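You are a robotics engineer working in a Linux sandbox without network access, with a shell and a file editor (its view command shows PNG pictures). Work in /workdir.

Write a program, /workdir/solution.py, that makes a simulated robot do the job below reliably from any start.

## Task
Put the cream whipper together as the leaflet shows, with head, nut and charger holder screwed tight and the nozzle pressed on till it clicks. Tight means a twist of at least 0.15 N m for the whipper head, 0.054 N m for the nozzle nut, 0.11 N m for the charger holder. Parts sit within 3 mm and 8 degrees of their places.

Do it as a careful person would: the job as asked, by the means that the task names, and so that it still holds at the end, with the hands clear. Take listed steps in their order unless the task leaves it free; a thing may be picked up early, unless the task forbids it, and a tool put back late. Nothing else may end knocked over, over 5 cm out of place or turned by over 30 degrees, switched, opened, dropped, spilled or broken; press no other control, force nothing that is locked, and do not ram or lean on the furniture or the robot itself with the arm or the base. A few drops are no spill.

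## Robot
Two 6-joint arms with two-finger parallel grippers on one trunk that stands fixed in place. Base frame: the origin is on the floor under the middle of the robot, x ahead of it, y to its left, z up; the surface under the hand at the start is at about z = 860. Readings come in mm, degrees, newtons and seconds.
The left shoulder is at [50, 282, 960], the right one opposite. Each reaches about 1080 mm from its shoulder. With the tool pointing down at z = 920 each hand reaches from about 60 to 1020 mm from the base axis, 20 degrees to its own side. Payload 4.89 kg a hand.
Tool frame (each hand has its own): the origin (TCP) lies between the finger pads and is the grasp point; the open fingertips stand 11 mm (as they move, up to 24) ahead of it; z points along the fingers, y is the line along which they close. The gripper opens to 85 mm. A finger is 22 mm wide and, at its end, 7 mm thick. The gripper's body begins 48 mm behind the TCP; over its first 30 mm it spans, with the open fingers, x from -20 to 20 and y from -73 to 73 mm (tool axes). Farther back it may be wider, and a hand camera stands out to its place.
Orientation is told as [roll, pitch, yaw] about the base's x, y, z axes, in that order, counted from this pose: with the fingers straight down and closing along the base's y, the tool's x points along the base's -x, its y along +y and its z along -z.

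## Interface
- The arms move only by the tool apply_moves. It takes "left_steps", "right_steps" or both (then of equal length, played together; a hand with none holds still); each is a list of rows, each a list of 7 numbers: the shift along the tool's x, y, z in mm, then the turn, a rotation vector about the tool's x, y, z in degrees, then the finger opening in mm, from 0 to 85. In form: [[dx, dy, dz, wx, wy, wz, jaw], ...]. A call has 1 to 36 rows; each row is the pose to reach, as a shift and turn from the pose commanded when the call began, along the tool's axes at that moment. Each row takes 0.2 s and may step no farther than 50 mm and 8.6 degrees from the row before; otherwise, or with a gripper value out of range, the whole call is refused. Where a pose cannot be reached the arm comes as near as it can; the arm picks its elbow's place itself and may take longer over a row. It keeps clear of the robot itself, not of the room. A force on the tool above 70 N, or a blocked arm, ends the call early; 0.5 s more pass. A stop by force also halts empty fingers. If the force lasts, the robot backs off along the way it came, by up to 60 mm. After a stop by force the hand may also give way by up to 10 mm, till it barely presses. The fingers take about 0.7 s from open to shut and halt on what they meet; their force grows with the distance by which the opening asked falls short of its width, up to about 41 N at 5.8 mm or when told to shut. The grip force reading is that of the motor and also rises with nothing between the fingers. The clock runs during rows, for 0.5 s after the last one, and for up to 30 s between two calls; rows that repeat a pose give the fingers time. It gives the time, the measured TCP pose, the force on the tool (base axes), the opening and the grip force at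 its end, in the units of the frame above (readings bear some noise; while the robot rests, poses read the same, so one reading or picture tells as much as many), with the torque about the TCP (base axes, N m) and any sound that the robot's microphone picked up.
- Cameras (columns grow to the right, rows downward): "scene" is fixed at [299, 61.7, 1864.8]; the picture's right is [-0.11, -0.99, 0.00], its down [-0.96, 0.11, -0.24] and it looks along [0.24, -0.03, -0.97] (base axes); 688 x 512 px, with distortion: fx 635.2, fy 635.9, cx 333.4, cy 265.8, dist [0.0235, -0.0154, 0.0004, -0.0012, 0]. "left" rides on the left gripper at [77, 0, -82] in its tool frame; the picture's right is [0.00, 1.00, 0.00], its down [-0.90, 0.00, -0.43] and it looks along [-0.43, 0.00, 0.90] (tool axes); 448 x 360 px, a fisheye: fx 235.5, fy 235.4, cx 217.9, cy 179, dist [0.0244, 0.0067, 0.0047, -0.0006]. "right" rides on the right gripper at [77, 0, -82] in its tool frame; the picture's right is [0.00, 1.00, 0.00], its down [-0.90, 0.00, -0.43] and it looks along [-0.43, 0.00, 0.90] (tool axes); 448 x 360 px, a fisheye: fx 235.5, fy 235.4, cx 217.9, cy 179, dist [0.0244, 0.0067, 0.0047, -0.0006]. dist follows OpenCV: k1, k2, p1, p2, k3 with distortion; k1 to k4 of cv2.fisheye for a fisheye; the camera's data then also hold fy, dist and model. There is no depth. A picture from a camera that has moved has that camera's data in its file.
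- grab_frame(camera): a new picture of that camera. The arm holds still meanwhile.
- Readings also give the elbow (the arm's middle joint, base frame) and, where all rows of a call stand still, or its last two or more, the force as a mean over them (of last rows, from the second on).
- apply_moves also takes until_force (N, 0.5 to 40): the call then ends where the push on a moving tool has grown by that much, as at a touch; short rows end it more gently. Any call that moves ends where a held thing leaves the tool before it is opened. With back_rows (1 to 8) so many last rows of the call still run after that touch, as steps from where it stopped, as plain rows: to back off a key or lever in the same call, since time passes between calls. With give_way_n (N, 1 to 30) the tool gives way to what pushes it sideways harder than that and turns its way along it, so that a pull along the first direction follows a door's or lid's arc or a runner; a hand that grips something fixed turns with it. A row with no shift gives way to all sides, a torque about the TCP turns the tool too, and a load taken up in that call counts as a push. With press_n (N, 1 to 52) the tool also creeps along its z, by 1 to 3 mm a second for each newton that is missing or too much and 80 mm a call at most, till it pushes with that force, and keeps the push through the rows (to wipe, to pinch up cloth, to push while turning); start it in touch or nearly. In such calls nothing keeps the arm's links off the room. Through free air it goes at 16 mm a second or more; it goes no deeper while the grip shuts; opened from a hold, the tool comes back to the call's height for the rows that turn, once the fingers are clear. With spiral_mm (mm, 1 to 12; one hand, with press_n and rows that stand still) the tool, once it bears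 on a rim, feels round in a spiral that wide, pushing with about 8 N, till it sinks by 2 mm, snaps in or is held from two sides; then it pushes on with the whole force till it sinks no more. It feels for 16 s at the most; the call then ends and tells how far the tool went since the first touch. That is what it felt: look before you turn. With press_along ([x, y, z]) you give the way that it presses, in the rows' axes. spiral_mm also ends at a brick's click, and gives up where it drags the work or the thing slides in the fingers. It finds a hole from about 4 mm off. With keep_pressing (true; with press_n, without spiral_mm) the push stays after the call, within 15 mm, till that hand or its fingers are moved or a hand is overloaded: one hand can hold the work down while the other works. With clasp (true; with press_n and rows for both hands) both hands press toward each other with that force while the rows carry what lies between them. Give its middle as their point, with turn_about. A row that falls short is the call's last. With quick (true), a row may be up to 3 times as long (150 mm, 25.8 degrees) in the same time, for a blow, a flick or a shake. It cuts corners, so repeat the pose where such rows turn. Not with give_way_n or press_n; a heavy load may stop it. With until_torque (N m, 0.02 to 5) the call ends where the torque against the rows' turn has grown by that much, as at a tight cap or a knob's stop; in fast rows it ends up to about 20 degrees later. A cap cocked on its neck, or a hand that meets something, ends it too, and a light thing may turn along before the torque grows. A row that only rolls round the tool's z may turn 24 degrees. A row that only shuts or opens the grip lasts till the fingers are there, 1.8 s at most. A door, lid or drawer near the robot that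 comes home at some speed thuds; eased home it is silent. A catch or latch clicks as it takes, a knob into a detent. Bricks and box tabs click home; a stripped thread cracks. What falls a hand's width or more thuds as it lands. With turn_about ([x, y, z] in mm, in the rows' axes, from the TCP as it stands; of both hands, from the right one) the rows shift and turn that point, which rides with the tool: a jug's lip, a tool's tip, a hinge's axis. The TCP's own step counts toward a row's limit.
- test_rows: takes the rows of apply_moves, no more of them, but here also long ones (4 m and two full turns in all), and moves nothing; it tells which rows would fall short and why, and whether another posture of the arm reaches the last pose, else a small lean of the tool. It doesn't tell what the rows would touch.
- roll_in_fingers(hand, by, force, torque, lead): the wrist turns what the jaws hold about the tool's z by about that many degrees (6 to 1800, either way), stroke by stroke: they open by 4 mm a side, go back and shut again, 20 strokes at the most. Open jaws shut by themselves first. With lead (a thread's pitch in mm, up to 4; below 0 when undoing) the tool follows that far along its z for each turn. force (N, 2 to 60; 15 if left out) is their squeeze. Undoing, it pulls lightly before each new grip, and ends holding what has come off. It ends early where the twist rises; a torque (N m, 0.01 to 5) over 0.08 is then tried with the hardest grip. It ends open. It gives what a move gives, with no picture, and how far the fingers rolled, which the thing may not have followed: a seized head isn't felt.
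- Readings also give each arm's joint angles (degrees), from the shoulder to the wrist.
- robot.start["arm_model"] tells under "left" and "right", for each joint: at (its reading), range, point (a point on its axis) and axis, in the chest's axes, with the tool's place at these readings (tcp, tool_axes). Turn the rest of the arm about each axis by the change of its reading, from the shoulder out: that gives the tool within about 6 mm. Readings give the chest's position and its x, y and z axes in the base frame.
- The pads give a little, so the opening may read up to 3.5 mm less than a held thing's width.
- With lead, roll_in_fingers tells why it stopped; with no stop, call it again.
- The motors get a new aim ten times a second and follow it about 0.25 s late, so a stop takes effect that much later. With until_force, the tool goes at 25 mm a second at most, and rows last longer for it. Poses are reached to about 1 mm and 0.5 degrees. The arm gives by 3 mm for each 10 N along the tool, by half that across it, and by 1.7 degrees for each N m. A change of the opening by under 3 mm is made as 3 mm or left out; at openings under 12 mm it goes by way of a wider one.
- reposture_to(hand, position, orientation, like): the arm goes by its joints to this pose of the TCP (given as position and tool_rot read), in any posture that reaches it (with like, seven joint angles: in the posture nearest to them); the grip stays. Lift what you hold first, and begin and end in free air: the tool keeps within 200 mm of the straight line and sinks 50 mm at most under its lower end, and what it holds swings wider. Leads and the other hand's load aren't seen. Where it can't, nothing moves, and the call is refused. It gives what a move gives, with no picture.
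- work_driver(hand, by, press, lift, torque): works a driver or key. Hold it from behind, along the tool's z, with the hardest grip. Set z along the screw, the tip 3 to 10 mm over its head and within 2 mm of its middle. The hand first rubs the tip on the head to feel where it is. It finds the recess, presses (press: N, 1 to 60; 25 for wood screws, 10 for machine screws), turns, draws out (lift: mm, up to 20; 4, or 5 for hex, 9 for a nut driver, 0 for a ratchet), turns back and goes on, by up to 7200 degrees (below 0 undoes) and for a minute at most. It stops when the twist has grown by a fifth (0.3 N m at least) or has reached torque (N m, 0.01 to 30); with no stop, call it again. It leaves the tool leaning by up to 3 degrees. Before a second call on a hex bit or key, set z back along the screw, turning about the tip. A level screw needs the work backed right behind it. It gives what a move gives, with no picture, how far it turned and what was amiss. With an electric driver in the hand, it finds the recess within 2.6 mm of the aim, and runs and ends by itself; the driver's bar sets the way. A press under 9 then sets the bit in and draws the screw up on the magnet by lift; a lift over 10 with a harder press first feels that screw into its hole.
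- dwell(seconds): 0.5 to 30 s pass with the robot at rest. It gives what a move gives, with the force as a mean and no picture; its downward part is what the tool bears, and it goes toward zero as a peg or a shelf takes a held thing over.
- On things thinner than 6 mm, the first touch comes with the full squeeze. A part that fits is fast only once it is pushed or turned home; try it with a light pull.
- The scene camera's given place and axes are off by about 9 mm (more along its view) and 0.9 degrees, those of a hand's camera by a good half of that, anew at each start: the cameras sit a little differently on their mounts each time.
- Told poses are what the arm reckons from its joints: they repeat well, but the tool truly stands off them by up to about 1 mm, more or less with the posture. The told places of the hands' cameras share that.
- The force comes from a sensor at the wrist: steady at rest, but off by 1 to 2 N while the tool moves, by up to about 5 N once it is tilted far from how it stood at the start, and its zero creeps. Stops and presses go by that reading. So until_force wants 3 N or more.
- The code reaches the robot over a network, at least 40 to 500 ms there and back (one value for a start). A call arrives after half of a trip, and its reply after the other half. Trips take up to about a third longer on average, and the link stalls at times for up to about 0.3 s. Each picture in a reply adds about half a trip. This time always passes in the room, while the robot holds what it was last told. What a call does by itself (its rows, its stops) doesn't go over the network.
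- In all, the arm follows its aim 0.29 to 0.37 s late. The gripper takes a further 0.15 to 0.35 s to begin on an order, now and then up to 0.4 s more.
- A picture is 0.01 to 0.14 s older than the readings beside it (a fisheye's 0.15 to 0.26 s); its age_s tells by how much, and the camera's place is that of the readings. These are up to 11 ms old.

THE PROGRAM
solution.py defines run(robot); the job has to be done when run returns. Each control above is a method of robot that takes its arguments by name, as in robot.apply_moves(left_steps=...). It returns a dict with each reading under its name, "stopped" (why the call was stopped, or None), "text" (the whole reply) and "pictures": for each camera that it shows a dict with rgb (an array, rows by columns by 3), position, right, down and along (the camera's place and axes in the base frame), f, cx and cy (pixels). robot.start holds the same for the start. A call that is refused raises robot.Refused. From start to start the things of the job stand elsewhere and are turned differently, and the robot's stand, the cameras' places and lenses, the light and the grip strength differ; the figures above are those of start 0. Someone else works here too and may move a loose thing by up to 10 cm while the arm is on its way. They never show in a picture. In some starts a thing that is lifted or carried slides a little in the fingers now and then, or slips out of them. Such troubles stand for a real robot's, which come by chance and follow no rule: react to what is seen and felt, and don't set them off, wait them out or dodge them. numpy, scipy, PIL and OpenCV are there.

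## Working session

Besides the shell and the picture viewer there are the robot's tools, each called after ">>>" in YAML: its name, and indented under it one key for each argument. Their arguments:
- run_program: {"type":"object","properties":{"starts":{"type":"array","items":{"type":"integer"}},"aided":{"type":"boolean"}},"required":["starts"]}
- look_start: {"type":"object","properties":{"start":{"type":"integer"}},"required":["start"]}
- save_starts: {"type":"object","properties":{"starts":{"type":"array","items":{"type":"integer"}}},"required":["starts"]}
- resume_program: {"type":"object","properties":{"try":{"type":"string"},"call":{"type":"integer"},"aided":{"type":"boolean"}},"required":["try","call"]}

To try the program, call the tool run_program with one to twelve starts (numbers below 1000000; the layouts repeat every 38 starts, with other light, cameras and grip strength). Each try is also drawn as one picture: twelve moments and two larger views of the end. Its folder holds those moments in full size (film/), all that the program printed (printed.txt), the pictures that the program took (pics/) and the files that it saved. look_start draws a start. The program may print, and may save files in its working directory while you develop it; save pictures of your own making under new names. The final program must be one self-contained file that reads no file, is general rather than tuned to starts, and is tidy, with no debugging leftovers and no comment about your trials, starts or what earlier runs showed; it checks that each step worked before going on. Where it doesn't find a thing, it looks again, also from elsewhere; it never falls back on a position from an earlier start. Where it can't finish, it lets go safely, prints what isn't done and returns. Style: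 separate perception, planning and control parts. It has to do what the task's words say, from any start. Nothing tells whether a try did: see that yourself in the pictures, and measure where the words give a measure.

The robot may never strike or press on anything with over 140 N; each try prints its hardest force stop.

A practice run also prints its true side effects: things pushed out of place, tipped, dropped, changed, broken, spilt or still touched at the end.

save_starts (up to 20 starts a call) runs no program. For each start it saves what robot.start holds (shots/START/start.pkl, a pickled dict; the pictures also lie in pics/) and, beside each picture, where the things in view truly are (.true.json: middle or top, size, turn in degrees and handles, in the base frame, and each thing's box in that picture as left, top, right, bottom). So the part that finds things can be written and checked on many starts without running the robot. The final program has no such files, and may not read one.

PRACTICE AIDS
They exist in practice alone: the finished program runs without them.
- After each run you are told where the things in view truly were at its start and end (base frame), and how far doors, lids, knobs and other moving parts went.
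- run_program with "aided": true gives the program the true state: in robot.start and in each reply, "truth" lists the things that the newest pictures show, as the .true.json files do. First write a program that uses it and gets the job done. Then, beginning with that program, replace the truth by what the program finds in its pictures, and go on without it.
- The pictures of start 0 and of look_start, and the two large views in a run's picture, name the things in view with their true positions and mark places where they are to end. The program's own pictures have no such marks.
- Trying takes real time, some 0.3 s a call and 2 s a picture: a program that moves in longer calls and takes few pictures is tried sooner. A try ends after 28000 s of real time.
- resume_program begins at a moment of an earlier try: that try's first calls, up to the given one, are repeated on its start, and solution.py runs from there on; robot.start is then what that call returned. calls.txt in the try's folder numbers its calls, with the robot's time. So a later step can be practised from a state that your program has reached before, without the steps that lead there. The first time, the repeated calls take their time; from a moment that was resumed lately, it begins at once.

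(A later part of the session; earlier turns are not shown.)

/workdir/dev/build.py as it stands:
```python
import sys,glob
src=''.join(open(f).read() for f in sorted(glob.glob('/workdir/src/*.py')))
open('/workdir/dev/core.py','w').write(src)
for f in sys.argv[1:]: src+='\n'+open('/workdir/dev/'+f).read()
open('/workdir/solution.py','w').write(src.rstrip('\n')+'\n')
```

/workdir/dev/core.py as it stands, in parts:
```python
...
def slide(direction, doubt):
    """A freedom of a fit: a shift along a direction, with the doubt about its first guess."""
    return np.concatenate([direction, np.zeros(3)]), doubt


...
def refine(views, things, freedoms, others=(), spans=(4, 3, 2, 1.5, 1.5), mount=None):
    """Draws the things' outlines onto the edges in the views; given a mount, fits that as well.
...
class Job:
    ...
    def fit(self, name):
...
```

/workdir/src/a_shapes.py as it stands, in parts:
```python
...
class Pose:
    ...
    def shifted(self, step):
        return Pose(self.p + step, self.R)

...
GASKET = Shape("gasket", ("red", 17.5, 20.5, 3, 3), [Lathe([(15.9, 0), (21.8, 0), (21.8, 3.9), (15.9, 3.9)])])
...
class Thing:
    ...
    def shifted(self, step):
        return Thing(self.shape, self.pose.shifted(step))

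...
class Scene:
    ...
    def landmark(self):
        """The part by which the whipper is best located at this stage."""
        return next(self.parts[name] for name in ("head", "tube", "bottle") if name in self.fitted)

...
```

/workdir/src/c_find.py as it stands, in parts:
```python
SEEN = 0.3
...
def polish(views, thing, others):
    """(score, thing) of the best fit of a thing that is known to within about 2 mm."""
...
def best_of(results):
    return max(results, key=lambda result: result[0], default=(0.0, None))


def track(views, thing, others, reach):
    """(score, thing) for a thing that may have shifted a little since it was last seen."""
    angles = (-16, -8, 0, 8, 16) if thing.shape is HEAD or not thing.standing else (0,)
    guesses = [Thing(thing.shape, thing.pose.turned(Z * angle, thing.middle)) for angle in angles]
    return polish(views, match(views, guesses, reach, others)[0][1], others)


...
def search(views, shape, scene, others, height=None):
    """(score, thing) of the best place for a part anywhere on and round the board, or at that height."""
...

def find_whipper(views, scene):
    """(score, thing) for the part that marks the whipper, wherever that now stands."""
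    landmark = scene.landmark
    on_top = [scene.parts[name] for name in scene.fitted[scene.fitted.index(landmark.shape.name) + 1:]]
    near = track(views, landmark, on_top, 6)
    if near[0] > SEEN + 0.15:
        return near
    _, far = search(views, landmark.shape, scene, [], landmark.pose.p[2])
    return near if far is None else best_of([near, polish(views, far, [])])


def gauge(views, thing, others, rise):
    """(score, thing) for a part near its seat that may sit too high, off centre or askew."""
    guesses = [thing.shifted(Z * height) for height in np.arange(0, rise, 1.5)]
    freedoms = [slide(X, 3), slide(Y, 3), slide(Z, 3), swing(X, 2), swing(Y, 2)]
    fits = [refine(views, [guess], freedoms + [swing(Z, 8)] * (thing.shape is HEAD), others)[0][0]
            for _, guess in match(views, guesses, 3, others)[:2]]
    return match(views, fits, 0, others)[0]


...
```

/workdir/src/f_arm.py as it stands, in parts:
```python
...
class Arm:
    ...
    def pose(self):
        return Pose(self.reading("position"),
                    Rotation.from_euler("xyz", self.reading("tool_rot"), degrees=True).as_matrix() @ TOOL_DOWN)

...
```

>>> run_program:
  starts: [38,39,40,41]
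  aided: true

```text
start 38: the program ran to its end; ended at 489 s after 235 calls; force stops 0; side effects: none; picture: runs/027_start38/film.png
truly, at the start (base frame, mm): whipper bottle middle [648.0, -42.0, 939.0], turned -42.0 degrees; measuring tube middle [496.0, -57.0, 898.0], turned -6.0 degrees; head gasket middle [586.0, 216.0, 892.0], turned -101.0 degrees; gas charger middle [545.0, -138.0, 904.0], turned -82.0 degrees; whipper head middle [635.0, 119.0, 894.0], turned 113.0 degrees; nozzle nut middle [454.0, -238.0, 881.0], turned 27.0 degrees; piping nozzle middle [469.0, -198.0, 880.0], turned 129.0 degrees; charger holder middle [636.0, -244.0, 886.0], turned -3.0 degrees; dairy board middle [594.0, -9.0, 875.0], turned -101.0 degrees; walnut middle [716.0, -358.0, 879.0], turned 132.0 degrees; walnut middle [712.0, -397.0, 880.0], turned 86.0 degrees; leaflet middle [834.0, -70.0, 993.0], turned -101.0 degrees; walnut middle [767.0, -363.0, 880.0], turned 111.0 degrees; walnut middle [707.0, -436.0, 880.0], turned 101.0 degrees; walnut middle [747.0, -404.0, 879.0], turned 122.0 degrees; nut tray middle [757.0, -401.0, 875.0], turned 79.0 degrees
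truly, at the end (base frame, mm): whipper bottle middle [648.0, -42.0, 939.0], turned -42.0 degrees; measuring tube middle [648.0, -41.0, 991.0], turned 12.0 degrees; head gasket middle [649.0, -40.0, 1011.0], turned -109.0 degrees; gas charger middle [545.0, -138.0, 904.0], turned -82.0 degrees; whipper head middle [635.0, 119.0, 894.0], turned 113.0 degrees; nozzle nut middle [456.0, -241.0, 881.0], turned -62.0 degrees; piping nozzle middle [471.0, -197.0, 880.0], turned 42.0 degrees; charger holder middle [641.0, -244.0, 886.0], turned 1.0 degrees
tube: the tube is no longer where it was
gasket: the gasket is not on the whipper
gasket: the gasket is not to be seen
gasket: the gasket is not to be seen
gasket: the gasket is not to be seen
gasket: the gasket is not to be seen
gasket: the gasket is not to be seen
gasket: the gasket is not to be seen
the gasket could not be fitted
END 235 488.8 tube

start 39: the program ran to its end; ended at 460 s after 207 calls; force stops 0; side effects: none; picture: runs/027_start39/film.png
truly, at the start (base frame, mm): whipper bottle middle [510.0, -42.0, 939.0], turned 153.0 degrees; measuring tube middle [409.0, -238.0, 898.0], turned -52.0 degrees; head gasket middle [406.0, 120.0, 892.0], turned -92.0 degrees; gas charger middle [360.0, -294.0, 904.0], turned 168.0 degrees; whipper head middle [525.0, -163.0, 894.0], turned -88.0 degrees; nozzle nut middle [409.0, -316.0, 881.0], turned -16.0 degrees; piping nozzle middle [321.0, -26.0, 880.0], turned 61.0 degrees; charger holder middle [545.0, -315.0, 886.0], turned 40.0 degrees; dairy board middle [448.0, -102.0, 875.0], turned -92.0 degrees
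truly, at the end (base frame, mm): whipper bottle middle [510.0, -42.0, 939.0], turned 153.0 degrees; measuring tube middle [510.0, -41.0, 991.0], turned -48.0 degrees; head gasket middle [512.0, -41.0, 1011.0], turned -123.0 degrees; gas charger middle [360.0, -294.0, 904.0], turned 168.0 degrees; whipper head middle [525.0, -163.0, 894.0], turned -88.0 degrees; nozzle nut middle [410.0, -313.0, 881.0], turned 74.0 degrees; piping nozzle middle [323.0, -27.0, 880.0], turned -25.0 degrees; charger holder middle [548.0, -314.0, 886.0], turned 25.0 degrees; raclette cheese slice middle [392.0, 501.0, 868.0]; cheese plate middle [430.0, 499.0, 864.0], turned 88.0 degrees; raclette cheese slice middle [468.0, 498.0, 868.0]; raclette pan middle [575.0, 465.0, 871.0], turned -2.0 degrees; walnut middle [620.0, -453.0, 880.0], turned 95.0 degrees; walnut middle [618.0, -414.0, 879.0], turned 141.0 degrees; walnut middle [622.0, -492.0, 880.0], turned 110.0 degrees
truly, parts that move: fondue warmer heat dial turns from 0 (shut) to 90 (open) degrees: 0 at the start, 0 to 0 on the way, 0 at the end
gasket: the gasket is not on the whipper
gasket: the gasket is not to be seen
gasket: the gasket is not to be seen
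gasket: the gasket is not to be seen
gasket: the gasket is not to be seen
gasket: the gasket is not to be seen
gasket: the gasket is not to be seen
the gasket could not be fitted
END 207 460.2 tube

start 40: the program ran to its end; ended at 410 s after 203 calls; force stops 0; side effects: none; picture: runs/027_start40/film.png
truly, at the start (base frame, mm): whipper bottle middle [502.0, 137.0, 939.0], turned 143.0 degrees; measuring tube middle [633.0, 89.0, 898.0], turned -180.0 degrees; head gasket middle [499.0, 309.0, 892.0], turned -89.0 degrees; gas charger middle [572.0, 275.0, 904.0], turned 81.0 degrees; whipper head middle [642.0, 315.0, 894.0], turned -83.0 degrees; nozzle nut middle [642.0, 22.0, 881.0], turned 162.0 degrees; piping nozzle middle [423.0, -178.0, 880.0], turned 80.0 degrees; charger holder middle [435.0, 14.0, 886.0], turned -86.0 degrees; dairy board middle [551.0, 90.0, 875.0], turned -89.0 degrees; juice glass middle [750.0, 336.0, 903.0], turned 90.0 degrees; juice glass middle [750.0, 436.0, 903.0], turned 90.0 degrees
truly, at the end (base frame, mm): whipper bottle middle [502.0, 137.0, 939.0], turned 143.0 degrees; measuring tube middle [503.0, 137.0, 991.0], turned 180.0 degrees; head gasket middle [503.0, 139.0, 1011.0], turned -89.0 degrees; gas charger middle [572.0, 275.0, 904.0], turned 81.0 degrees; whipper head middle [642.0, 315.0, 894.0], turned -83.0 degrees; nozzle nut middle [642.0, 22.0, 881.0], turned 162.0 degrees; piping nozzle middle [423.0, -178.0, 880.0], turned 80.0 degrees; charger holder middle [435.0, 14.0, 886.0], turned -86.0 degrees; raclette cheese slice middle [483.0, 667.0, 868.0]; cheese plate middle [521.0, 667.0, 864.0], turned 90.0 degrees
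gasket: the gasket is not on the whipper
gasket: the gasket is not to be seen
gasket: the gasket is not to be seen
gasket: the gasket is not to be seen
gasket: the gasket is not to be seen
gasket: the gasket is not to be seen
gasket: the gasket is not to be seen
the gasket could not be fitted
END 203 409.7 tube

start 41: the program ran to its end; ended at 361 s after 199 calls; force stops 0; side effects: none; picture: runs/027_start41/film.png
truly, at the start (base frame, mm): whipper bottle middle [535.0, 13.0, 939.0], turned -157.0 degrees; measuring tube middle [414.0, 48.0, 898.0], turned -131.0 degrees; head gasket middle [492.0, 187.0, 892.0], turned -100.0 degrees; gas charger middle [535.0, -227.0, 904.0], turned -178.0 degrees; whipper head middle [594.0, 225.0, 894.0], turned 10.0 degrees; nozzle nut middle [404.0, -117.0, 881.0], turned -143.0 degrees; piping nozzle middle [471.0, -177.0, 880.0], turned 63.0 degrees; charger holder middle [554.0, -320.0, 886.0], turned 177.0 degrees; juice glass middle [737.0, 192.0, 903.0], turned 80.0 degrees; juice glass middle [755.0, 291.0, 903.0], turned 80.0 degrees; dairy board middle [501.0, -39.0, 875.0], turned -100.0 degrees
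truly, at the end (base frame, mm): whipper bottle middle [535.0, 13.0, 939.0], turned -157.0 degrees; measuring tube middle [536.0, 13.0, 991.0], turned -132.0 degrees; head gasket middle [536.0, 14.0, 1011.0], turned -129.0 degrees; gas charger middle [535.0, -227.0, 904.0], turned -178.0 degrees; whipper head middle [594.0, 225.0, 894.0], turned 10.0 degrees; nozzle nut middle [407.0, -120.0, 881.0], turned -53.0 degrees; piping nozzle middle [472.0, -178.0, 880.0], turned -25.0 degrees; charger holder middle [552.0, -315.0, 886.0], turned 105.0 degrees; raclette cheese slice middle [533.0, 565.0, 868.0]; cheese plate middle [570.0, 559.0, 864.0], turned 80.0 degrees; walnut middle [617.0, -450.0, 880.0], turned 102.0 degrees; walnut middle [621.0, -411.0, 880.0], turned 86.0 degrees; walnut middle [625.0, -372.0, 879.0], turned 133.0 degrees; raclette cheese slice middle [608.0, 552.0, 868.0]; hazelnut cup middle [596.0, -640.0, 898.0], turned -130.0 degrees
gasket: the gasket is not on the whipper
gasket: the gasket is not on the whipper
gasket: the gasket is not to be seen
gasket: the gasket is not to be seen
gasket: the gasket is not to be seen
gasket: the gasket is not to be seen
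gasket: the gasket is not to be seen
the gasket could not be fitted
END 199 360.9 tube
```

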